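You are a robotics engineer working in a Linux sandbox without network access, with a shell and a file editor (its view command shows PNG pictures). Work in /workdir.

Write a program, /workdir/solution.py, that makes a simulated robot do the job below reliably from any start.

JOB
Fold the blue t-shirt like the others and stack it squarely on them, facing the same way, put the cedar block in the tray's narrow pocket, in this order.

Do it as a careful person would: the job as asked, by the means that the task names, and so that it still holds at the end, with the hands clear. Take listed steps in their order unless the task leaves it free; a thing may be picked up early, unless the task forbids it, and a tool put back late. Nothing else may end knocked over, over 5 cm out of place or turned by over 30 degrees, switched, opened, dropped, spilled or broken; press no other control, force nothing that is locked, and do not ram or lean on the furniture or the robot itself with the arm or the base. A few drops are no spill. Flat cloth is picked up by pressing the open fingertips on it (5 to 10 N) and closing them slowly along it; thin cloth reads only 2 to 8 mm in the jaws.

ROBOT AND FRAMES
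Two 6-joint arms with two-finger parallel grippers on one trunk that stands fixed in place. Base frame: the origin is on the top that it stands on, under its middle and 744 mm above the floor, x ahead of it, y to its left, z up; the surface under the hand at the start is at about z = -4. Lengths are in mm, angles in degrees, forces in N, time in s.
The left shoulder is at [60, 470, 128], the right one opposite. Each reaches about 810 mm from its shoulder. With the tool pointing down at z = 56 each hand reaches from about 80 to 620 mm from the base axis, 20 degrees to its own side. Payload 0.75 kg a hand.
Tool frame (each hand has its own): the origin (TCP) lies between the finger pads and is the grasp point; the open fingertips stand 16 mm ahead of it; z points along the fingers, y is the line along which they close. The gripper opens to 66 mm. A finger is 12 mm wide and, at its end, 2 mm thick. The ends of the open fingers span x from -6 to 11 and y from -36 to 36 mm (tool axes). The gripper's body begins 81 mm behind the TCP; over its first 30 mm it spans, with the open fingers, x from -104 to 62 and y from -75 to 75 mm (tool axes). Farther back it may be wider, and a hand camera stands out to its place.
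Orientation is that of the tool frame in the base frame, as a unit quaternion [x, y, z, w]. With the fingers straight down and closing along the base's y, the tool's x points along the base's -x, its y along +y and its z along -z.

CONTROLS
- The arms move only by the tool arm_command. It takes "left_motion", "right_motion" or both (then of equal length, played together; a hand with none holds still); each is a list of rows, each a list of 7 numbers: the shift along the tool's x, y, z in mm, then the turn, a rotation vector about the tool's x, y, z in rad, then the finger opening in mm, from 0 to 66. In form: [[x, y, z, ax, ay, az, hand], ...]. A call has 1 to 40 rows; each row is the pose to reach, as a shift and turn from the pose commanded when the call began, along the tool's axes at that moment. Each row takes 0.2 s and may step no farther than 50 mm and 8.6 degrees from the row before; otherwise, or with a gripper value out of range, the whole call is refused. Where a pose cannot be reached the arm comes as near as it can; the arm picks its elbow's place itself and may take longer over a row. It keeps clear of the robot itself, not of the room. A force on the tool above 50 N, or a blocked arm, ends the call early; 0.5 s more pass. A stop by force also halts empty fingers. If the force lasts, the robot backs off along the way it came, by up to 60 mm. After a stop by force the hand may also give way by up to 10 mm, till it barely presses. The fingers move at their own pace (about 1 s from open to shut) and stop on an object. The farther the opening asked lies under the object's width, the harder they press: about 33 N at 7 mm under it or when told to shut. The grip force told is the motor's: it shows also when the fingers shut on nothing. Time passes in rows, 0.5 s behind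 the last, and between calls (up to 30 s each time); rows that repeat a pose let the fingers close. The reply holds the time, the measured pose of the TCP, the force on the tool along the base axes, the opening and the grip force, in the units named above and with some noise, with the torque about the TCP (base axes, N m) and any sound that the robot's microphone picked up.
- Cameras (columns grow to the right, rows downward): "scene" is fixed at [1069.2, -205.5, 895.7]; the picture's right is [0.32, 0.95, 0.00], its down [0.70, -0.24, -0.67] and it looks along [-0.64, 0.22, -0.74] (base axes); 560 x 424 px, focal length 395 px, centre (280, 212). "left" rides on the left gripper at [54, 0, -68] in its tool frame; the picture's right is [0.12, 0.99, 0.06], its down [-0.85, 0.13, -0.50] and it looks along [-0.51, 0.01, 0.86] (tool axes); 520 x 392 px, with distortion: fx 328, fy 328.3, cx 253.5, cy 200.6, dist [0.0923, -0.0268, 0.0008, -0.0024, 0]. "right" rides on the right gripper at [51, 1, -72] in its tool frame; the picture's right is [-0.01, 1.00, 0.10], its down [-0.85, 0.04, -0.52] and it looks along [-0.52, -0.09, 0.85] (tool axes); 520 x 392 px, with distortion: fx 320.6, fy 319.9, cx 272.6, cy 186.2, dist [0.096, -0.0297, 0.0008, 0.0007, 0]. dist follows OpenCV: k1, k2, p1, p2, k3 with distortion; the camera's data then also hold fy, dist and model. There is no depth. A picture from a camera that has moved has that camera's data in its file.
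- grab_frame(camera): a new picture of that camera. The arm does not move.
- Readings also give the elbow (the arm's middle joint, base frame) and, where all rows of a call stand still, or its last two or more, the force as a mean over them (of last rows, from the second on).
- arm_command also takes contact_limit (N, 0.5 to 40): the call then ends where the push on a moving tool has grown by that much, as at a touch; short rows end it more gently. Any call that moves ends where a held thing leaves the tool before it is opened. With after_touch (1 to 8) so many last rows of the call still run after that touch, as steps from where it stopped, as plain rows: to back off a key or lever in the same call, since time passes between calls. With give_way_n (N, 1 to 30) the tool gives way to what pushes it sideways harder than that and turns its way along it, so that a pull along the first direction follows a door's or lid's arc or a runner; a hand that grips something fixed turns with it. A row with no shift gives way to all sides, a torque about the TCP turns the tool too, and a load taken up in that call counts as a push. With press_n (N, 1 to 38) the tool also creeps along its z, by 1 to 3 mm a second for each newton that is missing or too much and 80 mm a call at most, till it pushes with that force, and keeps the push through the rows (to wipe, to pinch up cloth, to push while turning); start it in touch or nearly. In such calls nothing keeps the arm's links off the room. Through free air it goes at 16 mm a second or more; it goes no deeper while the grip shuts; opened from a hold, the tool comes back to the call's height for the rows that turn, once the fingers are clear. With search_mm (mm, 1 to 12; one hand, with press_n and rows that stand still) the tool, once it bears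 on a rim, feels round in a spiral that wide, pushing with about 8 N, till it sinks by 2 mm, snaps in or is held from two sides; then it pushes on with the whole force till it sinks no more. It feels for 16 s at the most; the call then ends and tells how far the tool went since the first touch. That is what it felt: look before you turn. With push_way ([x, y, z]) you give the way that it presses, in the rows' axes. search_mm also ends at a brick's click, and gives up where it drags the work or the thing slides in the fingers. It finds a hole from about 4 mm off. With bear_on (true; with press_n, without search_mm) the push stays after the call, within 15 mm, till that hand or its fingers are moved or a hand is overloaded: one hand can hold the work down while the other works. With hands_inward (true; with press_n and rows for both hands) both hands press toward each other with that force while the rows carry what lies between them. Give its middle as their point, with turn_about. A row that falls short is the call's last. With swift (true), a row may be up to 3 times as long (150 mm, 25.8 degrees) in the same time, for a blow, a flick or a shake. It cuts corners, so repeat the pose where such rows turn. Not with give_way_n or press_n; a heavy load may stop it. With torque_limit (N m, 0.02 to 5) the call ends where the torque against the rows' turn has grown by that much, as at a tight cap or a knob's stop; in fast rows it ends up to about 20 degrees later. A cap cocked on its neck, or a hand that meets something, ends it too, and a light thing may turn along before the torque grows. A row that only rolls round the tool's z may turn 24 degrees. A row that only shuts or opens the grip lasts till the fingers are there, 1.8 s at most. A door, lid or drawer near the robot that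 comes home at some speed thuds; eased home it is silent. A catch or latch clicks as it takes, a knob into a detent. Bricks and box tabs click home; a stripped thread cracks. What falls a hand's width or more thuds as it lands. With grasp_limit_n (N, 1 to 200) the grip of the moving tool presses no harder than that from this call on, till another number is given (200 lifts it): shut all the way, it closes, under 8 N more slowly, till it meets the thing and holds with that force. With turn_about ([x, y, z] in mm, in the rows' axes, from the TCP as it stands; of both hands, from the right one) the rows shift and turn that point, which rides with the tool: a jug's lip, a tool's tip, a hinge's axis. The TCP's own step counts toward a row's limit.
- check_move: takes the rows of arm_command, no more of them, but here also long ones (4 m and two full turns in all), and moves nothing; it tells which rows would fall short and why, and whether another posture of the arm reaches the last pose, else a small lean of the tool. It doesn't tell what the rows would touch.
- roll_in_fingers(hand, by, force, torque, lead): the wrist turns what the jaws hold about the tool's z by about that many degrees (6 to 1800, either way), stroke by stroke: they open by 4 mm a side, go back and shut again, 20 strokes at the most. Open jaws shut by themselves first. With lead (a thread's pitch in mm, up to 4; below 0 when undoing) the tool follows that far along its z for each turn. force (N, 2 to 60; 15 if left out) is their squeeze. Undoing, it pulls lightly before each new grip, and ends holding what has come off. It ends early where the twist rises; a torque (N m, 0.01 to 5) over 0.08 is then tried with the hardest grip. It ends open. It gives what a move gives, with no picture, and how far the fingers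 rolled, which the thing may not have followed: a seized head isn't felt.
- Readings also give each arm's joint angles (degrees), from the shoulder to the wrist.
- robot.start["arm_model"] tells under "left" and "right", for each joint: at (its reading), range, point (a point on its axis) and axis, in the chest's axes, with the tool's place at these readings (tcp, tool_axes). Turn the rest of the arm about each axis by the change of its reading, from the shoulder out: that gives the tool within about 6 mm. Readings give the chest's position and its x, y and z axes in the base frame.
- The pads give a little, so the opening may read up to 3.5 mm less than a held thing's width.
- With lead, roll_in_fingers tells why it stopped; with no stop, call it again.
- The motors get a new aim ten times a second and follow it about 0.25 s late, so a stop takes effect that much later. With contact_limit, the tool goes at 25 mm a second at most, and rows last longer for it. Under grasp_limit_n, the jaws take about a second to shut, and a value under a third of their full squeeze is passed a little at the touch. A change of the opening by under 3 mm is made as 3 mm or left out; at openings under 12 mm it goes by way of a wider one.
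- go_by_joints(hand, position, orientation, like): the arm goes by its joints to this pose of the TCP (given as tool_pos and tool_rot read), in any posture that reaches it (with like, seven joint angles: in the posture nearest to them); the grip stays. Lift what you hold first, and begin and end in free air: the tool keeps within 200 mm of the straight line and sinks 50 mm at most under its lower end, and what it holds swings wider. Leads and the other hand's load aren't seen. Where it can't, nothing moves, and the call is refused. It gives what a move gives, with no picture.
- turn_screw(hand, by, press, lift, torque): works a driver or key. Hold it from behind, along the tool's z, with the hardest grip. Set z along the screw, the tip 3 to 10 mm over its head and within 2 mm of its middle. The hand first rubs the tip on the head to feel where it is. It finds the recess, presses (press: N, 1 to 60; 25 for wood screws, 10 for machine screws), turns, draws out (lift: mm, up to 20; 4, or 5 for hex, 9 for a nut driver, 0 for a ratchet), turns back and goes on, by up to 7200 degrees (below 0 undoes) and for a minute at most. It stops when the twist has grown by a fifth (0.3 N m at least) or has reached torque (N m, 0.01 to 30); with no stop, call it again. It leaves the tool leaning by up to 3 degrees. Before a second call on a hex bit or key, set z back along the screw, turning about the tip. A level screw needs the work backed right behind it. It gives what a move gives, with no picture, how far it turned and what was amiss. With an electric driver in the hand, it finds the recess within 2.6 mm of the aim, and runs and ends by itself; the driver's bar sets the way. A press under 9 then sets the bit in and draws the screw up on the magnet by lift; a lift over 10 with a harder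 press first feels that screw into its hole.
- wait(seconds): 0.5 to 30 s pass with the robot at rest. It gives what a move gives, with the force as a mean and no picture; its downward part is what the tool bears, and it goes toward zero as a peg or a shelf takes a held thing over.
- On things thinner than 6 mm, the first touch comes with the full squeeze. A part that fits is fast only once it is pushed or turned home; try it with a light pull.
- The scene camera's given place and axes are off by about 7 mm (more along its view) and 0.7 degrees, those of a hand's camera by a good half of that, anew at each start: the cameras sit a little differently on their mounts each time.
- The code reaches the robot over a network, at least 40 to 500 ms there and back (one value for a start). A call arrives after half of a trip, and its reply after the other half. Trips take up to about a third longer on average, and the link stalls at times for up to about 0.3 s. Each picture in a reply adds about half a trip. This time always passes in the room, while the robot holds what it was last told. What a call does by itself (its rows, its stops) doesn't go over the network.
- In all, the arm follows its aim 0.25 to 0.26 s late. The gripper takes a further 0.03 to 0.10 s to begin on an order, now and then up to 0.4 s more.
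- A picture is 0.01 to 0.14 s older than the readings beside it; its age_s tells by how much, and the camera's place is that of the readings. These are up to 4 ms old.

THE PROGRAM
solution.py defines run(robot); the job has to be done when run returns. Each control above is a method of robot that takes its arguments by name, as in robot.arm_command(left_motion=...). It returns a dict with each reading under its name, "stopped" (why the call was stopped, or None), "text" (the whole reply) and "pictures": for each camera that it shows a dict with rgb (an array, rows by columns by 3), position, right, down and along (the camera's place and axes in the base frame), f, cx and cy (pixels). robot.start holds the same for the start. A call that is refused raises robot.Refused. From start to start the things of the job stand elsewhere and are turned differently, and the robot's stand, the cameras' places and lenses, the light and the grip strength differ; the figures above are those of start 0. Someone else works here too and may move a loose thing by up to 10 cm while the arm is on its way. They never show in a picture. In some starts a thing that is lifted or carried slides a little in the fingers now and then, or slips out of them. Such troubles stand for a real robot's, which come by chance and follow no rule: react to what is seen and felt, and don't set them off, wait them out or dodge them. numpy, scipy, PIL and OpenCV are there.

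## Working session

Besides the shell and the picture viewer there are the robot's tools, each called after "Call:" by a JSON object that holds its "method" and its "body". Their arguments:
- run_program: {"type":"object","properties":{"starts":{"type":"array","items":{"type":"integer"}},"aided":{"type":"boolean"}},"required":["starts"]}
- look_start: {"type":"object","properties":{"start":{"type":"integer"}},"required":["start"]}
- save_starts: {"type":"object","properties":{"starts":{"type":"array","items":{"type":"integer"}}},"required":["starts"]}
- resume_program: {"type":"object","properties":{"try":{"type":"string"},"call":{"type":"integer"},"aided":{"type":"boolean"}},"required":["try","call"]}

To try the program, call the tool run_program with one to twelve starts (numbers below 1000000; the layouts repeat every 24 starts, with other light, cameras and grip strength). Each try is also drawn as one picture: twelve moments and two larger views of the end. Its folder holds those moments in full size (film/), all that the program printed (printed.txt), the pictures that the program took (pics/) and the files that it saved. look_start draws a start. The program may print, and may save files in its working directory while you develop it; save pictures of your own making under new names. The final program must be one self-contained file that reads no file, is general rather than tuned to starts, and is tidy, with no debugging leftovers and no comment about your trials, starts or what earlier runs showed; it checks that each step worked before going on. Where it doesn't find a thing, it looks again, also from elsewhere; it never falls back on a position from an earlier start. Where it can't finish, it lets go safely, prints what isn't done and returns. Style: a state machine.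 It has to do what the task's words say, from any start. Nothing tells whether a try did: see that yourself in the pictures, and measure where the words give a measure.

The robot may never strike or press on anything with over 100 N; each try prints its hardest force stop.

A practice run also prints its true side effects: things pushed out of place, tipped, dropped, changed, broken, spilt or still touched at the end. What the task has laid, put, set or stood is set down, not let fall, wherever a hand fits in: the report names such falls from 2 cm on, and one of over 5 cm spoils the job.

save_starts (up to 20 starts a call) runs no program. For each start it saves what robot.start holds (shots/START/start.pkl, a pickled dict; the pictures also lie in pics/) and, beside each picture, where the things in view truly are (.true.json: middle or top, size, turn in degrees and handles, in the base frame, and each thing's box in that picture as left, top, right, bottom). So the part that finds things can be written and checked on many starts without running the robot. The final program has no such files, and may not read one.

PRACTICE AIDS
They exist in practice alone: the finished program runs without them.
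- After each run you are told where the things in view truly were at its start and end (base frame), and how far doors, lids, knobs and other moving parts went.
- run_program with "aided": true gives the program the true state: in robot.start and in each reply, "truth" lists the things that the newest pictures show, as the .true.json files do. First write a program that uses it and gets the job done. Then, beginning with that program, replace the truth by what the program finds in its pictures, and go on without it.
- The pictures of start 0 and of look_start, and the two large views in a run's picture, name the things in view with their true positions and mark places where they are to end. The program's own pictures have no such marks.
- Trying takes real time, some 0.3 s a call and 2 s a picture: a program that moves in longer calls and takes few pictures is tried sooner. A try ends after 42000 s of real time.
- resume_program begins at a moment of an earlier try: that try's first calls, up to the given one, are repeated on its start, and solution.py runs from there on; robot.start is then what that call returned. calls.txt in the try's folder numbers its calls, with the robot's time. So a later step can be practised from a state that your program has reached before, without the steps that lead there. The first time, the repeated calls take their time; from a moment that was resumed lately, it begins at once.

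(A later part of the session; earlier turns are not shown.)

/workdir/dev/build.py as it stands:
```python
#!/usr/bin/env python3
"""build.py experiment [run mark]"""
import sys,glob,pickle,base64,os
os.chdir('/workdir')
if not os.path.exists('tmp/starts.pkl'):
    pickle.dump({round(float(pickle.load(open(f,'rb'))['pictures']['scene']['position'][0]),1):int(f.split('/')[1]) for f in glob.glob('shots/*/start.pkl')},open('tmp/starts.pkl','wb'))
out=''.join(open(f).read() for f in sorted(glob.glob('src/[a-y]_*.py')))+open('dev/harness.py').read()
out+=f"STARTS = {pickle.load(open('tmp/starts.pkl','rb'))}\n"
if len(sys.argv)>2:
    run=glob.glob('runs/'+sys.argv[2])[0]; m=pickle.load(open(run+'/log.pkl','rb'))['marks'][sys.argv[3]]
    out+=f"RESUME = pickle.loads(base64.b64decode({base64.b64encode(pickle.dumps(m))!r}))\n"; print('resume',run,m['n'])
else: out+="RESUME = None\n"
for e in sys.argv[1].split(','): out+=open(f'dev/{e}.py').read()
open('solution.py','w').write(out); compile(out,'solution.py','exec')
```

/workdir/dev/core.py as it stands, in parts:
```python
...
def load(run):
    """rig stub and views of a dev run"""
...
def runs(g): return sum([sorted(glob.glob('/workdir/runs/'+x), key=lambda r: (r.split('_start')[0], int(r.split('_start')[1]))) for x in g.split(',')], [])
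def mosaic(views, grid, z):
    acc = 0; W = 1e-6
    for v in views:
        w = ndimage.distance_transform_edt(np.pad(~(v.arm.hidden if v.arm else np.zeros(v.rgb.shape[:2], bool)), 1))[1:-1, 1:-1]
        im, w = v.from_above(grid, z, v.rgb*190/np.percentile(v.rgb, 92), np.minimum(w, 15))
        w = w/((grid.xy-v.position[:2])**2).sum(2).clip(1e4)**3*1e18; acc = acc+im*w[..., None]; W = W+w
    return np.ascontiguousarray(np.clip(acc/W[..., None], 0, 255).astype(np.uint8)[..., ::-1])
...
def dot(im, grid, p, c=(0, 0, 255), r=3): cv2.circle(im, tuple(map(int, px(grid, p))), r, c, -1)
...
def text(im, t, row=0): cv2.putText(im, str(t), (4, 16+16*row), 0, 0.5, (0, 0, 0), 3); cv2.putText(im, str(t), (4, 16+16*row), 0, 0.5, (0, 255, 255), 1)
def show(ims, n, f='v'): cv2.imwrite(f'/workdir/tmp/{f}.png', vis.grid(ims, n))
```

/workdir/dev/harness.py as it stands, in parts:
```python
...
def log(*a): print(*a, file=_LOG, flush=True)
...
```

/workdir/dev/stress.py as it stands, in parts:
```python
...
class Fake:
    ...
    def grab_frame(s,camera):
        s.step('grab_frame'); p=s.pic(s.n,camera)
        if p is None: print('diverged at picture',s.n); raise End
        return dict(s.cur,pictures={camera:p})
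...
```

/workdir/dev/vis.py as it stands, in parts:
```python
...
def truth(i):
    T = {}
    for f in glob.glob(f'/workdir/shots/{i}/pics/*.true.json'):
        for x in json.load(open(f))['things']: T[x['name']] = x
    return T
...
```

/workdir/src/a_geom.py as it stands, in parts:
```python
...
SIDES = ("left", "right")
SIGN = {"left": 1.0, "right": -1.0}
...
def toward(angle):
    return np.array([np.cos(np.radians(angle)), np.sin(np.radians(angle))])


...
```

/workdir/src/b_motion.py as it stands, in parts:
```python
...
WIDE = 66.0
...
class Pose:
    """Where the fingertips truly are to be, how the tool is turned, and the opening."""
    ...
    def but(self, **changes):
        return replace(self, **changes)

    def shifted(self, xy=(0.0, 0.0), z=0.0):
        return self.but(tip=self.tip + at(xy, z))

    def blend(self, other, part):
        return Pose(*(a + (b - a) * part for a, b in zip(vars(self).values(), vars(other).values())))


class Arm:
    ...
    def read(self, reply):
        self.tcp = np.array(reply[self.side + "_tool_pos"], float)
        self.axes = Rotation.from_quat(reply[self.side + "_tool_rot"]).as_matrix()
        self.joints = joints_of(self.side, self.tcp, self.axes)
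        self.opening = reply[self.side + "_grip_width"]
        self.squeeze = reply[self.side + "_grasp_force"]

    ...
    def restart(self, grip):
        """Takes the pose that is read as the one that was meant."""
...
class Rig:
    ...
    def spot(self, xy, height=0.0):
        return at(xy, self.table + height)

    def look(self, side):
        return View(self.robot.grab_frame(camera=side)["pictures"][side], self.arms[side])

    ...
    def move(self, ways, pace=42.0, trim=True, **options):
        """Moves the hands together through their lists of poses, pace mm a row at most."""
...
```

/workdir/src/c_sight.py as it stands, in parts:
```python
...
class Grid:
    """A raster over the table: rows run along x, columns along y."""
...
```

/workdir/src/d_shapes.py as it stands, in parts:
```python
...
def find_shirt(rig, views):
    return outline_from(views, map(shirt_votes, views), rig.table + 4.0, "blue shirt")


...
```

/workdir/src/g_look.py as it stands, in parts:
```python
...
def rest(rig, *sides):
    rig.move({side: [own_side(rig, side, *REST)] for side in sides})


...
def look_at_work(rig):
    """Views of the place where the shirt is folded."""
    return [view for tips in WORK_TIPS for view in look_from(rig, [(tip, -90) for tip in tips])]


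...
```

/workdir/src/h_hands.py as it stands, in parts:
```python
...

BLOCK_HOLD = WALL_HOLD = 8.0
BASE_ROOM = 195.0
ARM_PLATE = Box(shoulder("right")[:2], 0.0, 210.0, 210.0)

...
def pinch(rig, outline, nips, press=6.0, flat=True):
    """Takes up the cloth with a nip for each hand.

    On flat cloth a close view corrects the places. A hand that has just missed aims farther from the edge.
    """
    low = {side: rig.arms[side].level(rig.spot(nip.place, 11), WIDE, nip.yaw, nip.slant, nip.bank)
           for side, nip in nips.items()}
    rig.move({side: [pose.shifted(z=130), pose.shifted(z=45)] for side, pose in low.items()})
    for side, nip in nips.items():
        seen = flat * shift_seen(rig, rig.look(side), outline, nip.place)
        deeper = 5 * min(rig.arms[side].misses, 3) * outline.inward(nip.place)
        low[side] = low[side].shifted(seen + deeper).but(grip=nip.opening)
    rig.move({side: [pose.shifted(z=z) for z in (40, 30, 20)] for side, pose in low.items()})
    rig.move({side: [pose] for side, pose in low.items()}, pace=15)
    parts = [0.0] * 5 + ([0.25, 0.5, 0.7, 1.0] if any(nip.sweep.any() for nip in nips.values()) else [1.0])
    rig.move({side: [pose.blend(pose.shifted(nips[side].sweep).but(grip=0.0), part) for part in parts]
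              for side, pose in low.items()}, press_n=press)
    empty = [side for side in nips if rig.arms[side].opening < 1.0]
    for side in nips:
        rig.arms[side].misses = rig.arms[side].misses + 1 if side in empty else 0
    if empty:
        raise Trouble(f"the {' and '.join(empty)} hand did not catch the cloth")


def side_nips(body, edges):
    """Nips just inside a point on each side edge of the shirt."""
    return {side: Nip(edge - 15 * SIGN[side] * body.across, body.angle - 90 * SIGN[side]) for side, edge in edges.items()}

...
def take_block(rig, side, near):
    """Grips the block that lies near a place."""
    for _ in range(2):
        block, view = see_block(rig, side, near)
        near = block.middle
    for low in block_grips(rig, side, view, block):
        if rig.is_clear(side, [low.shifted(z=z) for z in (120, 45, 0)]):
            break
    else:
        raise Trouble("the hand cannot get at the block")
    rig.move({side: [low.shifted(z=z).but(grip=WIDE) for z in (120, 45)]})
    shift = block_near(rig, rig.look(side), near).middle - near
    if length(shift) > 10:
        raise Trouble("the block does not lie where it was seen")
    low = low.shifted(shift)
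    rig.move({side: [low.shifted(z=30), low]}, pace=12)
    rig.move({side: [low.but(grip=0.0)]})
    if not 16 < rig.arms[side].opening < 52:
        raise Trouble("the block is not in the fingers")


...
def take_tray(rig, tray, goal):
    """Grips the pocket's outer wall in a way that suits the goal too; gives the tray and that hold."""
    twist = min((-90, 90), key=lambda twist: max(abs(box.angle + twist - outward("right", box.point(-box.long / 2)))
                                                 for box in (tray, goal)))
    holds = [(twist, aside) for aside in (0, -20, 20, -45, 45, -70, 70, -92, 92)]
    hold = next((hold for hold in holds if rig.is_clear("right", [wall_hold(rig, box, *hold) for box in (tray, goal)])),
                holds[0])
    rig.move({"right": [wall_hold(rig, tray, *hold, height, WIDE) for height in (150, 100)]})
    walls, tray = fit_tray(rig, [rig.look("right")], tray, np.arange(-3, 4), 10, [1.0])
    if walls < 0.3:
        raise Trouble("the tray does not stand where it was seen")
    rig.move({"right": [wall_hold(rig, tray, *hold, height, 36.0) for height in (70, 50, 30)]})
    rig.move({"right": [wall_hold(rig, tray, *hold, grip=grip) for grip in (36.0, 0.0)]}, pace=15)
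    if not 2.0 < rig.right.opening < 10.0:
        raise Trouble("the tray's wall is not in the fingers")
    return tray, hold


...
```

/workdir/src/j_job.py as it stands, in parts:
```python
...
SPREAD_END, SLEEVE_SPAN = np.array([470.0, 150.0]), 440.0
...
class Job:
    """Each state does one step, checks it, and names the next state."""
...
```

View /workdir/tmp/v.png

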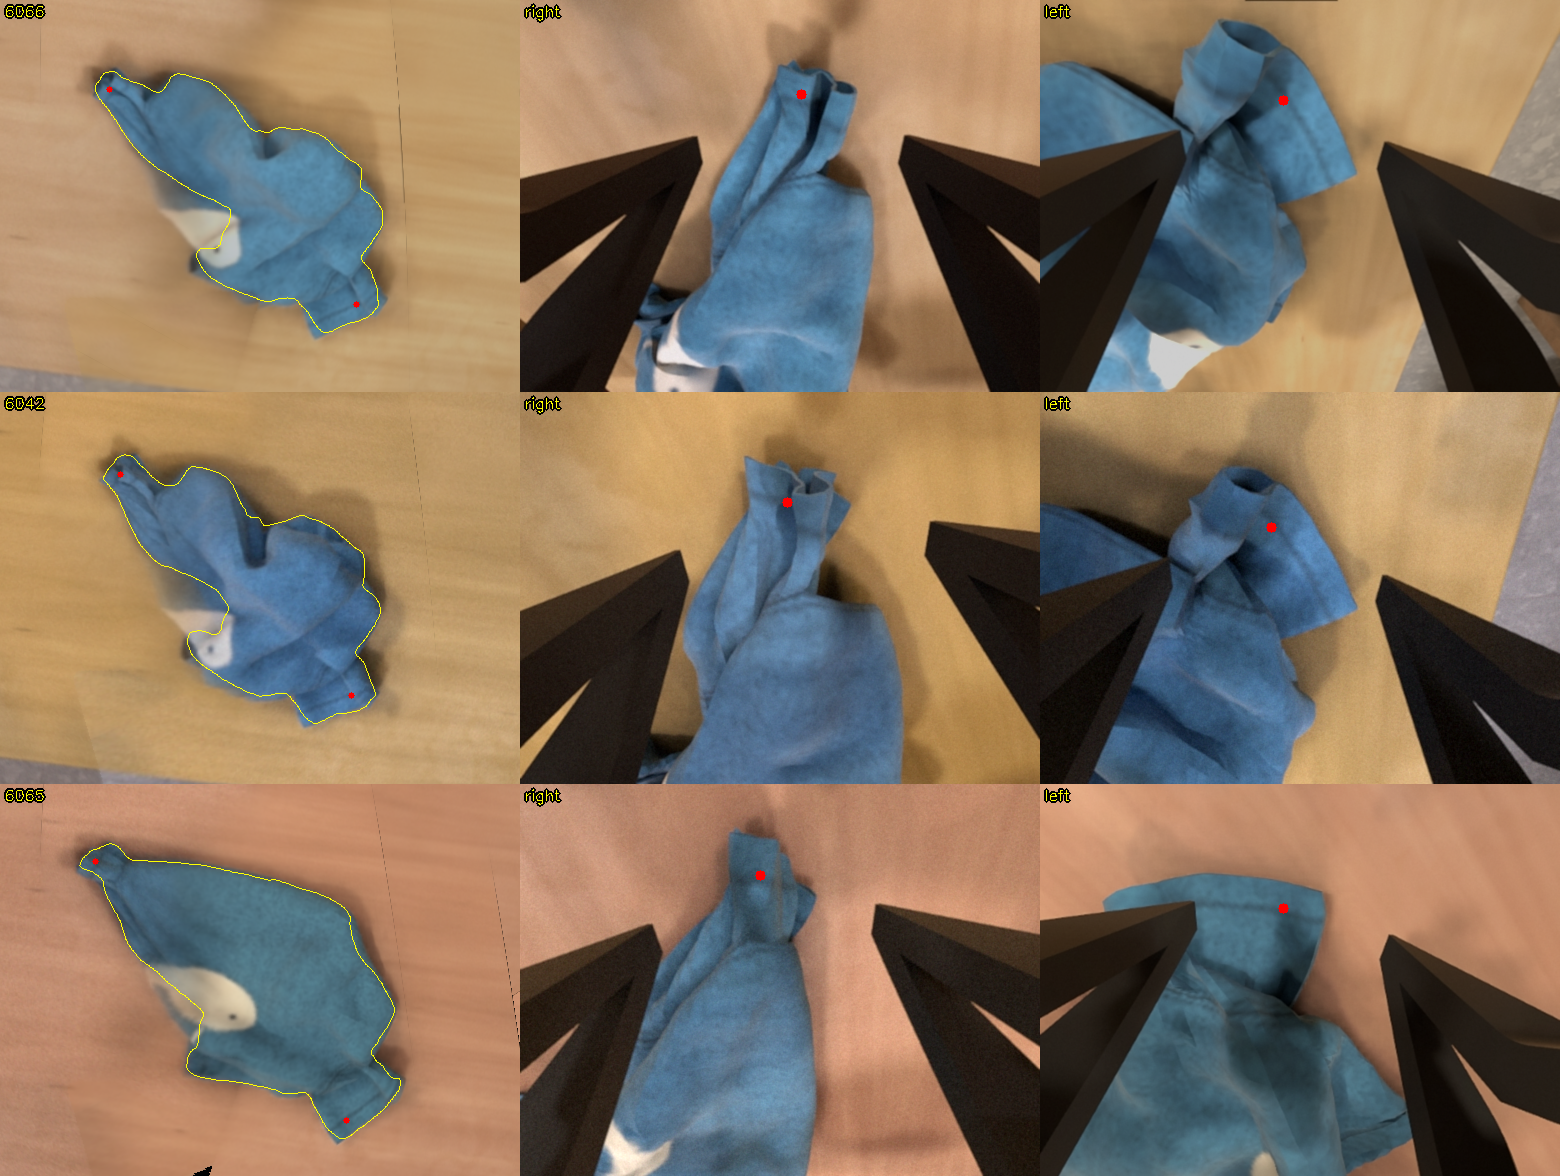

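```bash
cd /workdir && cat > dev/r1.py <<'E'
def inspect(self):
    rig=self.rig
    for a in rig.arms.values(): log(a.side,a.opening,a.squeeze,a.tip); a.restart(0.0)
    rig.robot.grab_frame('scene')
    stations = [(-300, 385, -6), (-340, 375, -6), (-310, 330, -6), (-160, 170, -6), (-40, 60, -6), (0, 14, -6)]
    ways={}
    for side in SIDES:
        way = [Pose(rig.spot(SPREAD_END+[a,0] + SIGN[side] * 220 * toward(angle + 90), h), angle - 90 * SIGN[side], 0.0) for a,h,angle in stations]
        ways[side]=way + [way[-1].but(grip=36.0), way[-1].but(grip=36.0).shifted(z=80)]
    rest(rig,'right')
    rig.move({'left':ways['left'][:2]},pace=44,trim=False); rig.robot.grab_frame('scene')
    rig.move({'left':ways['left'][2:]},pace=44,trim=False); rig.robot.grab_frame('scene')
    find_shirt(rig,look_at_work(rig))
    return 'done'
Job.inspect=inspect
E
cat > dev/u10.py <<'E'
from core import *
ims=[]
for run in runs(sys.argv[1]):
    rig,V,L=load(run)
    for h,a in rig.arms.items():
        if not hasattr(a,'grey'): a.grey=list(L['marks'].values())[-1]['arms'][h]['grey']
    i=0
    while i<len(V):
        v=V[i]
        if v.camera=='scene': im=cv2.resize(np.ascontiguousarray(v.rgb[20:370,200:550,::-1]).astype(np.uint8),(400,400)); text(im,f'{run[-4:]} {v.n} {v.state}'); ims.append(im)
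        elif v.state=='inspect':
            W=V[i:i+6]; i+=5; g=Grid((0,-200),(720,520),1.8); im=mosaic(W,g,rig.table+4); text(im,f'{run[-4:]} {W[-1].n}')
            t=W[-1].truth.get('blue whale t-shirt')
            if t:
                for p,c in zip(t['own_corners'],[(0,0,255),(0,128,255),(0,255,0),(255,255,0)]): dot(im,g,p,c)
            ims.append(im)
        i+=1
show(ims,4)
E
python3 dev/build.py r1,probe 075_start6066 inspect+
```

```text
resume runs/075_start6066 105
```

Call:
{"method": "resume_program", "body": {"try": "075_start6066", "call": 105, "aided": true}}

```text
start 6066: the program ran to its end; ended at 153 s after 15 calls; force stops 0; side effects: none; picture: runs/077_start6066/film.png
truly, at the start (base frame, mm): blue whale t-shirt middle [504.0, 247.0, 21.0], its own corners (two of the hem, then the upper outer ends) [[471.0, 252.0, -1.0], [490.0, 234.0, -8.0], [513.0, 143.0, -8.0], [529.0, 347.0, -8.0]], the middle of its top edge [551.0, 241.0, -8.0], 22% lying open; cedar block middle [290.0, 323.0, 1.0], turned -166.0 degrees; tray's narrow pocket top [230.0, -559.0, -5.0], turned 107.0 degrees
truly, at the end (base frame, mm): blue whale t-shirt middle [261.0, 349.0, 11.0], its own corners (two of the hem, then the upper outer ends) [[244.0, 412.0, -8.0], [155.0, 288.0, -7.0], [248.0, 280.0, -8.0], [469.0, 328.0, -8.0]], the middle of its top edge [233.0, 377.0, -7.0], 29% lying open; cedar block middle [127.0, -92.0, 1.0], turned -172.0 degrees; tray's narrow pocket top [230.0, -559.0, -5.0], turned 107.0 degrees; folded green t-shirt middle [369.0, -520.0, 25.0]; folded yellow t-shirt middle [370.0, -517.0, 5.0]
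Not done: the blue shirt is not folded squarely on the pile; the cedar block is not in the tray's narrow pocket
```

```bash
cd /workdir && cat src/[a-y]_*.py > solution.py; R=$(ls runs | tail -1); echo $R; head -30 runs/$R/dev.txt | cut -c1-200; cd dev; python3 u10.py $R
```

```text
077_start6066
== gauge 105
== inspect 105
left 2.7 33.6 [323.3 374.3 336.4]
right 0.0 24.7 [316.3 -67.8 332.4]
[107] inspect rows=10 t=140.6 real=18   
    r [ 326.8 -437.7  250.8] d=[-3.2  2.3 -3.3] yaw=20 lean=[0. 0.] F=[3.9, 0.9, 2.0] w=65.9 g=0.1
[108] inspect rows=5 t=142.2 real=30   
    l [151.8 369.7 365.1] d=[-1.2  0.9 -4. ] yaw=-96 lean=[ 8. -9.] F=[1.8, 0.9, 3.0] w=2.7 g=33.1
[110] inspect rows=16 t=146.5 real=64   
    l [490.  365.3  72.7] d=[ -3.   -3.5 -15.4] yaw=-96 lean=[0. 0.] F=[-0.3, 0.0, -2.4] w=35.7 g=0.0
[112] inspect rows=10 t=149.2 real=67   
    l [203.1 356.1 281. ] d=[ 3.1 -3.9 -3.1] yaw=-90 lean=[0. 0.] F=[0.1, 0.6, -2.2] w=65.9 g=0.0
    r [200.2 -59.  275.9] d=[ 0.2  1.  -8.2] yaw=90 lean=[0. 0.] F=[-2.4, -5.8, -4.7] w=65.9 g=0.0
[115] inspect rows=6 t=151.1 real=69   
    l [394.7 239.1 275.3] d=[-5.3 -0.9 -8.8] yaw=-90 lean=[0. 0.] F=[-5.4, 2.7, -4.4] w=65.9 g=0.0
    r [ 202.6 -178.1  284.8] d=[2.6 1.9 0.7] yaw=90 lean=[0. 0.] F=[1.5, 4.2, 3.5] w=65.9 g=0.1
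[118] inspect rows=5 t=152.9 real=71   
    l [460.4 361.1 281.4] d=[ 0.4  1.1 -2.7] yaw=-90 lean=[0. 0.] F=[-6.9, 1.7, -3.7] w=65.9 g=0.0
    r [ 398.6 -185.4  286.1] d=[-1.4 -5.4  2. ] yaw=90 lean=[1. 1.] F=[-6.8, -5.2, -5.7] w=65.9 g=0.1
    ~ find_shirt (631, '[24° w191 wav19 l364 chest205 [110.6 357.6]]', '[-75° w212 wav26 l230 chest22 [184.7 482.1]]')
== end 120
```

View /workdir/tmp/v.png

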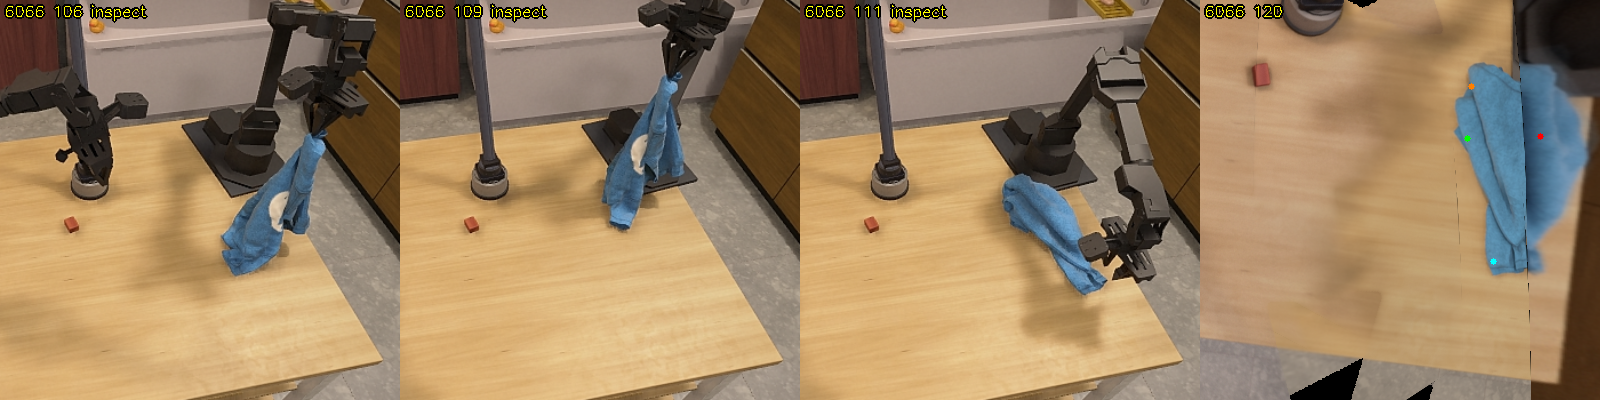

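```bash
cd /workdir && cat > dev/r2.py <<'E'
_carry=carry
def carry(rig,path,span):
    rig.look('right'); rig.look('left')
    ways={side:[Pose(rig.spot(middle + SIGN[side] * span / 2 * toward(angle + 90), height), angle - 90 * SIGN[side], 0.0) for middle, height, angle in path] for side in SIDES}
    for part in (.6,1): 
        rig.move({s:[rig.arms[s].pose.blend(w[0],part)] for s,w in ways.items()},pace=44,trim=False); rig.look('right'); rig.look('left'); rig.robot.grab_frame('scene')
    rig.move({s:w[1:2] for s,w in ways.items()},pace=44,trim=False); rig.look('right'); rig.look('left'); rig.robot.grab_frame('scene')
Job.inspect=lambda s:'done'
let_go=lambda rig:None
E
python3 dev/build.py r2,probe 075_start6066 spread; for f in runs/03[34]*/dev.txt runs/041*/dev.txt; do grep -a -A2 "spread.*press_n" $f | grep -ao " [lr] .*w=[0-9.]*" | sed 's/\[.*w=//' | tr '\n' ' '; echo -n '|'; done
```

```text
resume runs/075_start6066 98
 l 2.8  r 7.1 | l 3.3  r 4.4 | l 4.5  r 4.3 | l 3.1  r 5.1 | l 3.5  r 6.4 | l 5.2  r 6.2 | l 3.6  r 5.1 | l 3.6  r 5.1 | l 3.4  r 5.3 | l 5.2  r 6.3 | l 2.9  r 3.4 | l 2.6  r 6.4 | l 3.2  r 4.1 | l 3.3  r 6.3 | l 3.0  r 7.7 | l 3.0  r 3.6 | l 3.4  r 5.4 | l 3.2  r 4.3 | l 2.7  r 6.1 | l 3.4  r 6.0 | l 0.0  r 4.4  l 2.0  r 5.4 | l 3.0  r 5.9 | l 3.1  r 6.6 | l 3.4  r 4.8 | l 5.0  r 6.2 | l 5.5  r 4.2 | l 3.6  r 4.5 | l 3.1  r 4.2 | l 4.0  r 4.8 | l 5.1  r 7.1 | l 3.5  r 3.9 | l 3.1  r 3.1 | l 4.4  r 3.4 | l 3.6  r 4.5 | l 2.7  r 6.1 ||
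```

Call:
{"method": "resume_program", "body": {"try": "075_start6066", "call": 98, "aided": true}}

```text
start 6066: the program ran to its end; ended at 140 s after 17 calls; force stops 0; side effects: child tee is still touched; picture: runs/078_start6066/film.png
truly, at the start (base frame, mm): blue whale t-shirt middle [504.0, 247.0, 21.0], its own corners (two of the hem, then the upper outer ends) [[471.0, 252.0, -1.0], [490.0, 234.0, -8.0], [513.0, 143.0, -8.0], [529.0, 347.0, -8.0]], the middle of its top edge [551.0, 241.0, -8.0], 22% lying open; cedar block middle [290.0, 323.0, 1.0], turned -166.0 degrees; tray's narrow pocket top [230.0, -559.0, -5.0], turned 107.0 degrees
truly, at the end (base frame, mm): blue whale t-shirt middle [289.0, 364.0, 152.0], its own corners (two of the hem, then the upper outer ends) [[338.0, 300.0, 118.0], [250.0, 478.0, -6.0], [267.0, 351.0, -8.0], [331.0, 363.0, 367.0]], the middle of its top edge [302.0, 306.0, 138.0], 16% lying open; cedar block middle [127.0, -92.0, 1.0], turned -172.0 degrees; tray's narrow pocket top [230.0, -559.0, -5.0], turned 107.0 degrees
spread: a move ended early: stopped in row 5 (right hand): the held thing left the tool; the commanded pose is now the measured one
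Not done: the blue shirt is not folded squarely on the pile; the cedar block is not in the tray's narrow pocket
```

```bash
cd /workdir && cat src/[a-y]_*.py > solution.py; R=$(ls runs | tail -1); echo $R; cat runs/$R/dev.txt | cut -c1-200; cd dev; cat > u11.py <<'E'
from core import *
rig,V,L=load(runs(sys.argv[1])[0]); ims=[]
for v in V[int(sys.argv[2]):]:
    im=v.rgb[20:320,150:550] if v.camera=='scene' else v.rgb*200/np.percentile(v.rgb,95)
    im=cv2.resize(np.ascontiguousarray(im.clip(0,255).astype(np.uint8)[...,::-1]),(400,300)); text(im,f'{v.n} {v.camera}'); ims.append(im)
show(ims,4)
E
python3 u11.py $R 2
```

```text
078_start6066
== gauge 98
== spread 98
[99] spread rows=9 t=125.3 real=2   
    l [553.7 215.6  48. ] d=[ 0.2 -2.2 -2.1] yaw=-101 lean=[0. 0.] F=[1.1, -0.1, 2.3] w=64.1 g=0.0
    r [340.  -25.7  52.8] d=[1.2 3.3 2.7] yaw=68 lean=[0. 0.] F=[0.3, 1.3, 2.9] w=65.9 g=0.2
    ~ shift_seen [-1.5 -1.5]
    ~ shift_seen [-1.5  4.5]
[102] spread rows=3 t=126.7 real=6   
    l [550.9 219.6  24.5] d=[-1.1 -2.8 -0.6] yaw=-101 lean=[0. 0.] F=[1.3, -1.5, 1.9] w=36.1 g=0.0
    r [337.4 -29.9  25.6] d=[0.1 0.7 0.5] yaw=68 lean=[0. 0.] F=[1.1, 0.6, 2.7] w=36.0 g=0.1
[103] spread rows=2 t=127.7 real=11   
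    l [552.7 220.6   6.8] d=[ 0.7 -1.8  1.7] yaw=-101 lean=[0. 0.] F=[1.1, -0.6, 2.4] w=36.1 g=0.0
    r [337.3 -30.    5.8] d=[-0.   0.5  0.7] yaw=68 lean=[0. 0.] F=[-0.1, 0.4, 1.2] w=36.0 g=0.1
[104] spread rows=6 t=134.3 real=64 {'press_n': 6.0}  
    l [552.9 221.3  -6. ] d=[  0.9  -1.  -11.1] yaw=-101 lean=[0. 0.] F=[-1.8, 0.1, 8.1] w=2.7 g=33.2
    r [330.6 -24.5  -3.2] d=[-6.7  6.  -8.3] yaw=68 lean=[0. 0.] F=[-0.4, 2.1, 8.3] w=7.6 g=6.5
[107] spread rows=5 t=136.0 real=80   
    l [448.7 315.4 103.8] d=[ 0.1  4.5 -1.2] yaw=-95 lean=[0. 0.] F=[4.8, -2.6, -0.2] w=2.7 g=33.5
    r [365.3 -56.5 106.4] d=[ 2.5 -2.1 -0.1] yaw=81 lean=[0. 0.] F=[0.5, 2.3, -3.5] w=7.1 g=4.6
[111] spread rows=3 t=137.5 real=94   
    l [378.2 365.9 188.3] d=[-1.8 -4.1  4.2] yaw=-90 lean=[0. 0.] F=[4.7, -6.2, 1.7] w=2.7 g=32.6
    r [374.3 -62.9 193.6] d=[-5.7  7.1  9.5] yaw=90 lean=[0. 0.] F=[-6.1, -3.5, -4.9] w=7.1 g=4.5
[115] spread rows=5 t=140.0 real=112  stopped in row 5 (right hand): the held thing left the tool; the commanded pose is now the measured one 
    l [300.3 374.1 380.3] d=[0.3 4.1 1.2] yaw=-90 lean=[ 6. -3.] F=[1.1, -1.0, 0.4] w=2.7 g=32.8
    r [299.5 -71.  380.7] d=[-0.5 -1.   1.6] yaw=90 lean=[13. 22.] F=[3.0, 5.0, 5.9] w=0.0 g=25.8
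!! TROUBLE spread a move ended early: stopped in row 5 (right hand): the held thing left the tool; the commanded pose is now the measured one
== inspect 115
== end 115
```

View /workdir/tmp/v.png

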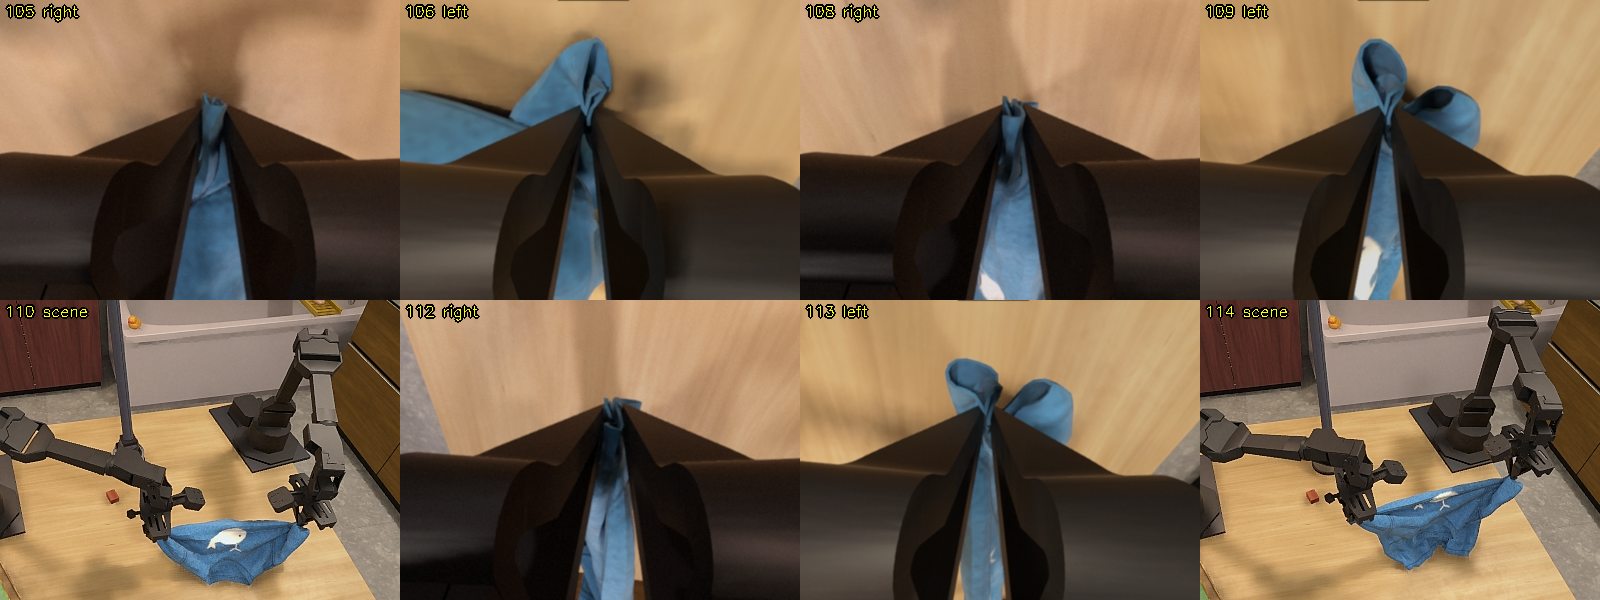

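```bash
cd /workdir && python3 - <<'E'
import glob,re,collections
D=collections.defaultdict(list)
for f in sorted(glob.glob('runs/0[2-5]*/dev.txt')):
    if not any(k in f for k in('020_','028_','033_','034_','037_','039_','040_','041_')): continue
    L=open(f,errors='ignore').read().split('\n')
    for i,l in enumerate(L):
        if 'press_n' in l:
            for m in L[i+1:i+3]:
                r=re.match(r'\s+([lr]) .*w=([\d.]+) g=([\d.]+)',m)
                if not r: break
                D[l.split()[1],r[1]].append((float(r[3]),float(r[2])))
for k,v in D.items(): v.sort(); print(k,len(v),v[:9],'...',v[len(v)//2])
E
grep -l grasp_limit dev/*.py; grep -a -h "grasp_limit" runs/0[0-3]*/dev.txt | head
```

```text
('draw_out', 'l') 63 [(3.6, 6.2), (3.9, 7.0), (4.0, 7.0), (4.1, 6.3), (4.1, 6.8), (4.4, 6.5), (4.6, 7.6), (4.8, 6.7), (5.2, 6.5)] ... (23.6, 4.8)
('spread', 'l') 85 [(3.0, 5.2), (3.4, 5.1), (3.7, 4.4), (3.7, 5.5), (3.8, 5.2), (3.9, 6.2), (4.1, 5.2), (4.5, 7.3), (4.6, 6.2)] ... (28.2, 3.7)
('spread', 'r') 85 [(3.4, 5.6), (3.4, 6.4), (3.4, 6.4), (3.4, 7.0), (3.4, 7.1), (3.6, 5.3), (3.8, 7.7), (3.9, 5.8), (4.0, 6.2)] ... (15.0, 5.1)
('lay_flat', 'l') 77 [(19.8, 2.4), (19.9, 2.7), (20.8, 2.2), (20.9, 2.5), (20.9, 3.0), (21.2, 2.0), (21.2, 2.7), (23.1, 2.5), (23.1, 2.5)] ... (31.7, 2.2)
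('lay_flat', 'r') 77 [(3.5, 5.2), (6.1, 4.3), (19.8, 2.7), (20.3, 2.8), (20.3, 4.0), (20.6, 2.6), (21.0, 2.8), (21.1, 2.8), (21.2, 2.8)] ... (30.9, 2.6)
('halve', 'l') 59 [(2.8, 7.3), (3.2, 5.4), (3.3, 7.5), (3.4, 4.4), (3.5, 5.6), (3.5, 7.9), (3.6, 6.4), (3.6, 7.0), (3.9, 5.5)] ... (8.1, 4.8)
('halve', 'r') 59 [(3.0, 7.8), (3.1, 7.6), (3.2, 4.4), (3.2, 6.3), (3.5, 4.8), (3.5, 7.2), (3.6, 6.0), (3.8, 6.0), (4.0, 4.3)] ... (6.4, 3.1)
('stack', 'l') 47 [(4.7, 3.0), (5.8, 3.8), (6.0, 4.8), (6.5, 3.9), (6.7, 3.1), (7.2, 3.1), (7.4, 4.4), (7.7, 4.3), (8.4, 4.1)] ... (17.7, 3.8)
('stack', 'r') 47 [(3.2, 5.1), (3.9, 6.1), (4.1, 5.3), (5.0, 2.9), (5.1, 4.8), (5.2, 4.8), (5.3, 4.8), (5.6, 5.1), (6.1, 4.5)] ... (11.1, 3.8)
dev/g1.py
[170] stack rows=1 t=259.3 real=143 {'grasp_limit_n': 200}  
[171] stack rows=1 t=260.1 real=159 {'grasp_limit_n': 30}  
[172] stack rows=2 t=270.7 real=316 {'grasp_limit_n': 200}  
```

```bash
cd /workdir && cat dev/g1.py; f=$(grep -a -l "grasp_limit" runs/0[0-3]*/dev.txt); echo $f; grep -a -B8 -A3 "grasp_limit" $f | cut -c1-200
```

```text
_pinch = pinch
def pinch(rig, outline, spots, *a, **k):
    _pinch(rig, outline, spots, *a, **k)
    def weak(): return [s for s in spots if rig.arms[s].squeeze < 16]
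    def say(t): print(t, [(rig.arms[s].opening, rig.arms[s].squeeze) for s in spots])
    say('first')
    if weak(): rig.move({s: [rig.arms[s].pose] for s in weak()}, trim=False, grasp_limit_n=200); say('limit200')
    if weak(): rig.move({s: [rig.arms[s].pose] for s in weak()}, trim=False, grasp_limit_n=30); say('limit30')
    if weak(): rig.move({s: [rig.arms[s].pose.but(grip=g) for g in (0.5, 0.0)] for s in weak()}, trim=False, grasp_limit_n=200); say('0.5,0')
    if weak(): rig.move({s: [rig.arms[s].pose.but(grip=g) for g in (3.2, 0.0)] for s in weak()}, trim=False); say('3.2,0')
Job.return_tray = lambda s: 'done'
runs/021_start7/dev.txt
    l [189.8 138.3  30.5] d=[-0.1  0.1 -0.4] yaw=-47 lean=[ 12. -13.] F=[0.8, -0.4, 2.2] w=40.0 g=0.0
    r [306.6  14.2  32.5] d=[-1.4  1.1  1.6] yaw=133 lean=[-12.  13.] F=[1.2, 1.0, 2.5] w=40.0 g=0.0
[168] stack rows=2 t=251.8 real=18   
    l [188.8 137.4  10.8] d=[-1.2 -0.9 -0.1] yaw=-47 lean=[ 12. -13.] F=[-0.7, -0.8, 2.2] w=40.0 g=0.0
    r [306.4  13.3  10.9] d=[-1.6  0.3 -0. ] yaw=133 lean=[-12.  13.] F=[0.1, 1.2, 2.1] w=40.0 g=0.0
[169] stack rows=6 t=258.5 real=125 {'press_n': 8.0}  
    l [195.  134.5   2.8] d=[ 5.1 -3.8 -8.1] yaw=-47 lean=[ 12. -13.] F=[-0.1, 3.7, 9.4] w=3.6 g=32.8
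    r [308.9  18.9   4.4] d=[ 0.9  5.8 -6.5] yaw=133 lean=[-12.  13.] F=[1.6, 0.1, 10.5] w=3.6 g=11.2
[170] stack rows=1 t=259.3 real=143 {'grasp_limit_n': 200}  
    r [308.9  18.9   4.4] d=[3.5 3.3 6.5] yaw=133 lean=[-12.  13.] F=[0.8, 0.2, 10.5] w=3.6 g=11.2
[171] stack rows=1 t=260.1 real=159 {'grasp_limit_n': 30}  
    r [308.9  18.9   4.4] d=[3.5 3.3 6.5] yaw=133 lean=[-12.  13.] F=[0.3, -1.4, 10.2] w=3.6 g=11.0
[172] stack rows=2 t=270.7 real=316 {'grasp_limit_n': 200}  
    r [308.9  18.9   4.4] d=[3.5 3.3 6.5] yaw=133 lean=[-12.  13.] F=[2.0, -0.5, 9.6] w=3.6 g=11.8
[173] stack rows=2 t=276.5 real=386   
    r [308.9  18.9   4.4] d=[3.5 3.3 6.5] yaw=133 lean=[-12.  13.] F=[2.0, 0.4, 10.3] w=3.6 g=11.3
```

```bash
cd /workdir && cat > dev/r3.py <<'E'
_pinch = pinch
def pinch(rig, outline, spots, *a, **k):
    _pinch(rig, outline, spots, *a, **k)
    def weak(): return [s for s in spots if rig.arms[s].squeeze < 14]
    def say(t): print(t, [(rig.arms[s].opening, rig.arms[s].squeeze) for s in spots])
    say('first')
    if weak(): rig.move({s: [rig.arms[s].pose]*3 for s in weak()}, trim=False, grasp_limit_n=20); say('limit20')
    if weak(): rig.move({s: [rig.arms[s].pose.but(grip=g) for g in (rig.arms[s].opening, 0.0)] for s in weak()}, trim=False, grasp_limit_n=200); say('own,0')
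    if weak(): rig.move({s: [rig.arms[s].pose.but(grip=g) for g in (14.0, 0.0)] for s in weak()}, trim=False); say('14,0')
    if weak(): rig.move({s: [rig.arms[s].pose.but(grip=g) for g in (14.0, 0.0)] for s in weak()}, trim=False, grasp_limit_n=20); say('14,0 limit')
def carry(rig,path,span):
    ways={side:[Pose(rig.spot(middle + SIGN[side] * span / 2 * toward(angle + 90), height), angle - 90 * SIGN[side], 0.0) for middle, height, angle in path] for side in SIDES}
    rig.move({s:w[:2] for s,w in ways.items()},pace=44,trim=False); rig.look('right'); rig.robot.grab_frame('scene')
    rig.move({s:w[2:5] for s,w in ways.items()},pace=44,trim=False); rig.look('right'); rig.robot.grab_frame('scene')
Job.inspect=lambda s:'done'
let_go=lambda rig:None
E
python3 dev/build.py r3,probe 075_start6066 spread
```

```text
resume runs/075_start6066 98
```

Call:
{"method": "resume_program", "body": {"try": "075_start6066", "call": 98, "aided": true}}

```text
start 6066: the program ran to its end; ended at 141 s after 13 calls; force stops 0; side effects: child tee is still touched; picture: runs/079_start6066/film.png
truly, at the start (base frame, mm): blue whale t-shirt middle [504.0, 247.0, 21.0], its own corners (two of the hem, then the upper outer ends) [[471.0, 252.0, -1.0], [490.0, 234.0, -8.0], [513.0, 143.0, -8.0], [529.0, 347.0, -8.0]], the middle of its top edge [551.0, 241.0, -8.0], 22% lying open; cedar block middle [290.0, 323.0, 1.0], turned -166.0 degrees; tray's narrow pocket top [230.0, -559.0, -5.0], turned 107.0 degrees
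truly, at the end (base frame, mm): blue whale t-shirt middle [122.0, 149.0, 298.0], its own corners (two of the hem, then the upper outer ends) [[135.0, 285.0, 113.0], [107.0, 17.0, 128.0], [99.0, -72.0, 366.0], [165.0, 371.0, 354.0]], the middle of its top edge [156.0, 148.0, 264.0], 18% lying open; cedar block middle [127.0, -92.0, 1.0], turned -172.0 degrees; tray's narrow pocket top [230.0, -559.0, -5.0], turned 107.0 degrees
first [(7.8, 6.2), (2.9, 33.0)]
limit20 [(6.0, 20.9), (2.9, 32.7)]
Not done: the blue shirt is not folded squarely on the pile; the cedar block is not in the tray's narrow pocket
```

```bash
cd /workdir && cat src/[a-y]_*.py > solution.py; R=$(ls runs | tail -1); echo $R; tail -n +14 runs/$R/dev.txt | cut -c1-200
```

```text
079_start6066
[104] spread rows=6 t=134.3 real=75 {'press_n': 6.0}  
    l [552.7 219.8  -6.5] d=[  0.7  -1.1 -11.6] yaw=-101 lean=[0. 0.] F=[-6.4, 2.0, 7.4] w=2.9 g=33.0
    r [332.8 -23.1  -2.6] d=[-6.   5.9 -7.7] yaw=68 lean=[0. 0.] F=[0.4, 2.4, 8.2] w=7.8 g=6.2
[105] spread rows=3 t=135.5 real=89 {'grasp_limit_n': 20}  
    r [333.  -23.2  -2.6] d=[-5.6  6.2  6.7] yaw=68 lean=[0. 0.] F=[0.1, 3.6, 8.9] w=6.0 g=20.9
[106] spread rows=12 t=138.4 real=118   
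    l [297.6 371.2 381.4] d=[-2.4  1.2  2.2] yaw=-90 lean=[ 6. -3.] F=[-0.1, -3.7, -3.0] w=2.9 g=32.9
    r [289.5 -61.  380.8] d=[-10.5   9.    1.7] yaw=90 lean=[13. 22.] F=[0.6, 5.8, -1.8] w=5.7 g=19.7
[109] spread rows=6 t=140.4 real=138   
    l [152.7 374.1 371.9] d=[-0.3  5.3  2.8] yaw=-96 lean=[ 8. -9.] F=[3.2, -2.9, 3.1] w=2.7 g=33.3
    r [105.7 -67.2 372. ] d=[-1.3  1.6  2.9] yaw=84 lean=[ 1. 12.] F=[0.5, 7.3, 3.0] w=5.7 g=20.3
== inspect 111
== end 111
```

```bash
cd /workdir && python3 - <<'E'
p='src/h_hands.py'; s=open(p).read()
def sub(a,b):
    global s
    assert s.count(a)==1,a
    s=s.replace(a,b)
sub("BLOCK_HOLD = WALL_HOLD = 8.0\n","BLOCK_HOLD = WALL_HOLD = 8.0\nSLACK_SQUEEZE, CLOTH_SQUEEZE, FULL_SQUEEZE = 11.0, 16.0, 200.0\n")
sub("rig.move({side: [pose.shifted(z=130), pose.shifted(z=45)] for side, pose in low.items()})",
    "rig.move({side: [pose.shifted(z=130), pose.shifted(z=45)] for side, pose in low.items()}, grasp_limit_n=FULL_SQUEEZE)")
sub('''hand did not catch the cloth")
''','''hand did not catch the cloth")
    # The fingers stop short on a soft bunch, unless they are told a force to hold it with.
    slack = {side: [rig.arms[side].pose] * 3 for side in nips if rig.arms[side].squeeze < SLACK_SQUEEZE}
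    if slack:
        rig.move(slack, trim=False, grasp_limit_n=CLOTH_SQUEEZE)
''')
sub("rig.move({side: [low.shifted(z=z).but(grip=WIDE) for z in (120, 45)]})","rig.move({side: [low.shifted(z=z).but(grip=WIDE) for z in (120, 45)]}, grasp_limit_n=FULL_SQUEEZE)")
sub('''for height in (150, 100)]})''','''for height in (150, 100)]}, grasp_limit_n=FULL_SQUEEZE)''')
open(p,'w').write(s)
E
cat src/[a-y]_*.py | awk 'length>125'; rm -f tmp/starts.pkl; python3 dev/build.py g6,probe
```

```text
(no output)
```

Call:
{"method": "run_program", "body": {"starts": [6066,6038,6059,6045], "aided": true}}

```text
start 6066: the program ran to its end; ended at 383 s after 273 calls; force stops 0; side effects: none; picture: runs/080_start6066/film.png
truly, at the start (base frame, mm): blue whale t-shirt middle [504.0, 247.0, 21.0], its own corners (two of the hem, then the upper outer ends) [[471.0, 252.0, -1.0], [490.0, 234.0, -8.0], [513.0, 143.0, -8.0], [529.0, 347.0, -8.0]], the middle of its top edge [551.0, 241.0, -8.0], 22% lying open; cedar block middle [290.0, 323.0, 1.0], turned -166.0 degrees; tray's narrow pocket top [230.0, -559.0, -5.0], turned 107.0 degrees
truly, at the end (base frame, mm): blue whale t-shirt middle [378.0, -490.0, 46.0], its own corners (two of the hem, then the upper outer ends) [[301.0, -550.0, 36.0], [291.0, -482.0, 39.0], [346.0, -544.0, 43.0], [322.0, -469.0, 34.0]], the middle of its top edge [271.0, -527.0, 37.0], 28% lying open; cedar block middle [237.0, -545.0, 6.0], turned 112.0 degrees; tray's narrow pocket top [234.0, -546.0, -5.0], turned 112.0 degrees; folded green t-shirt middle [370.0, -495.0, 24.0]; folded yellow t-shirt middle [371.0, -492.0, 5.0]; bamboo wardrobe tray middle [342.0, -503.0, -2.0], turned 112.0 degrees
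Done.

start 6038: the program ran to its end; ended at 645 s after 334 calls; force stops 0; side effects: none; picture: runs/080_start6038/film.png
truly, at the start (base frame, mm): blue whale t-shirt middle [610.0, 398.0, 22.0], its own corners (two of the hem, then the upper outer ends) [[577.0, 389.0, 0.0], [602.0, 380.0, -7.0], [660.0, 307.0, -7.0], [592.0, 500.0, -7.0]], the middle of its top edge [655.0, 411.0, -7.0], 21% lying open; cedar block middle [409.0, 402.0, 3.0], turned -41.0 degrees; tray's narrow pocket top [292.0, -483.0, -3.0], turned 117.0 degrees; folded green t-shirt middle [436.0, -410.0, 26.0]; folded yellow t-shirt middle [436.0, -406.0, 6.0]; bamboo wardrobe tray middle [405.0, -425.0, 0.0], turned 117.0 degrees
truly, at the end (base frame, mm): blue whale t-shirt middle [442.0, -391.0, 46.0], its own corners (two of the hem, then the upper outer ends) [[366.0, -466.0, 38.0], [354.0, -414.0, 40.0], [421.0, -432.0, 48.0], [386.0, -356.0, 34.0]], the middle of its top edge [349.0, -451.0, 45.0], 27% lying open; cedar block middle [295.0, -478.0, 8.0], turned 122.0 degrees; tray's narrow pocket top [296.0, -476.0, -3.0], turned 121.0 degrees; folded green t-shirt middle [436.0, -390.0, 25.0]; bamboo wardrobe tray middle [405.0, -410.0, 0.0], turned 121.0 degrees; folded yellow t-shirt middle [437.0, -387.0, 6.0]
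park_block: the block does not lie where it was seen
return_tray: the tray's wall is not in the fingers
Done.

start 6059: the program ran to its end; ended at 593 s after 341 calls; force stops 0; side effects: none; picture: runs/080_start6059/film.png
truly, at the start (base frame, mm): blue whale t-shirt middle [621.0, 252.0, 22.0], its own corners (two of the hem, then the upper outer ends) [[588.0, 245.0, 0.0], [613.0, 235.0, -7.0], [668.0, 159.0, -7.0], [607.0, 355.0, -6.0]], the middle of its top edge [667.0, 264.0, -6.0], 21% lying open; cedar block middle [421.0, 310.0, 4.0], turned 159.0 degrees; tray's narrow pocket top [263.0, -390.0, -3.0], turned 59.0 degrees
truly, at the end (base frame, mm): blue whale t-shirt middle [433.0, -471.0, 48.0], its own corners (two of the hem, then the upper outer ends) [[320.0, -455.0, 38.0], [367.0, -408.0, 38.0], [385.0, -483.0, 47.0], [420.0, -424.0, 37.0]], the middle of its top edge [344.0, -414.0, 39.0], 26% lying open; cedar block middle [271.0, -390.0, 9.0], turned 62.0 degrees; tray's narrow pocket top [272.0, -388.0, -3.0], turned 63.0 degrees; folded green t-shirt middle [423.0, -469.0, 26.0]; bamboo wardrobe tray middle [391.0, -449.0, 0.0], turned 63.0 degrees; folded yellow t-shirt middle [426.0, -467.0, 7.0]
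Done.

start 6045: the program ran to its end; ended at 475 s after 324 calls; force stops 0; side effects: none; picture: runs/080_start6045/film.png
truly, at the start (base frame, mm): blue whale t-shirt middle [593.0, 334.0, 26.0], its own corners (two of the hem, then the upper outer ends) [[562.0, 321.0, 4.0], [588.0, 315.0, -3.0], [655.0, 250.0, -3.0], [561.0, 432.0, -3.0]], the middle of its top edge [636.0, 353.0, -3.0], 21% lying open; cedar block middle [419.0, 431.0, 7.0], turned -179.0 degrees; tray's narrow pocket top [323.0, -448.0, 1.0], turned 90.0 degrees
truly, at the end (base frame, mm): blue whale t-shirt middle [497.0, -444.0, 51.0], its own corners (two of the hem, then the upper outer ends) [[392.0, -473.0, 42.0], [407.0, -387.0, 46.0], [464.0, -470.0, 55.0], [480.0, -400.0, 39.0]], the middle of its top edge [388.0, -439.0, 49.0], 27% lying open; cedar block middle [323.0, -441.0, 13.0], turned 92.0 degrees; tray's narrow pocket top [327.0, -440.0, 1.0], turned 92.0 degrees; folded green t-shirt middle [484.0, -441.0, 30.0]; bamboo wardrobe tray middle [461.0, -434.0, 4.0], turned 92.0 degrees; folded yellow t-shirt middle [486.0, -439.0, 11.0]
Done.
```

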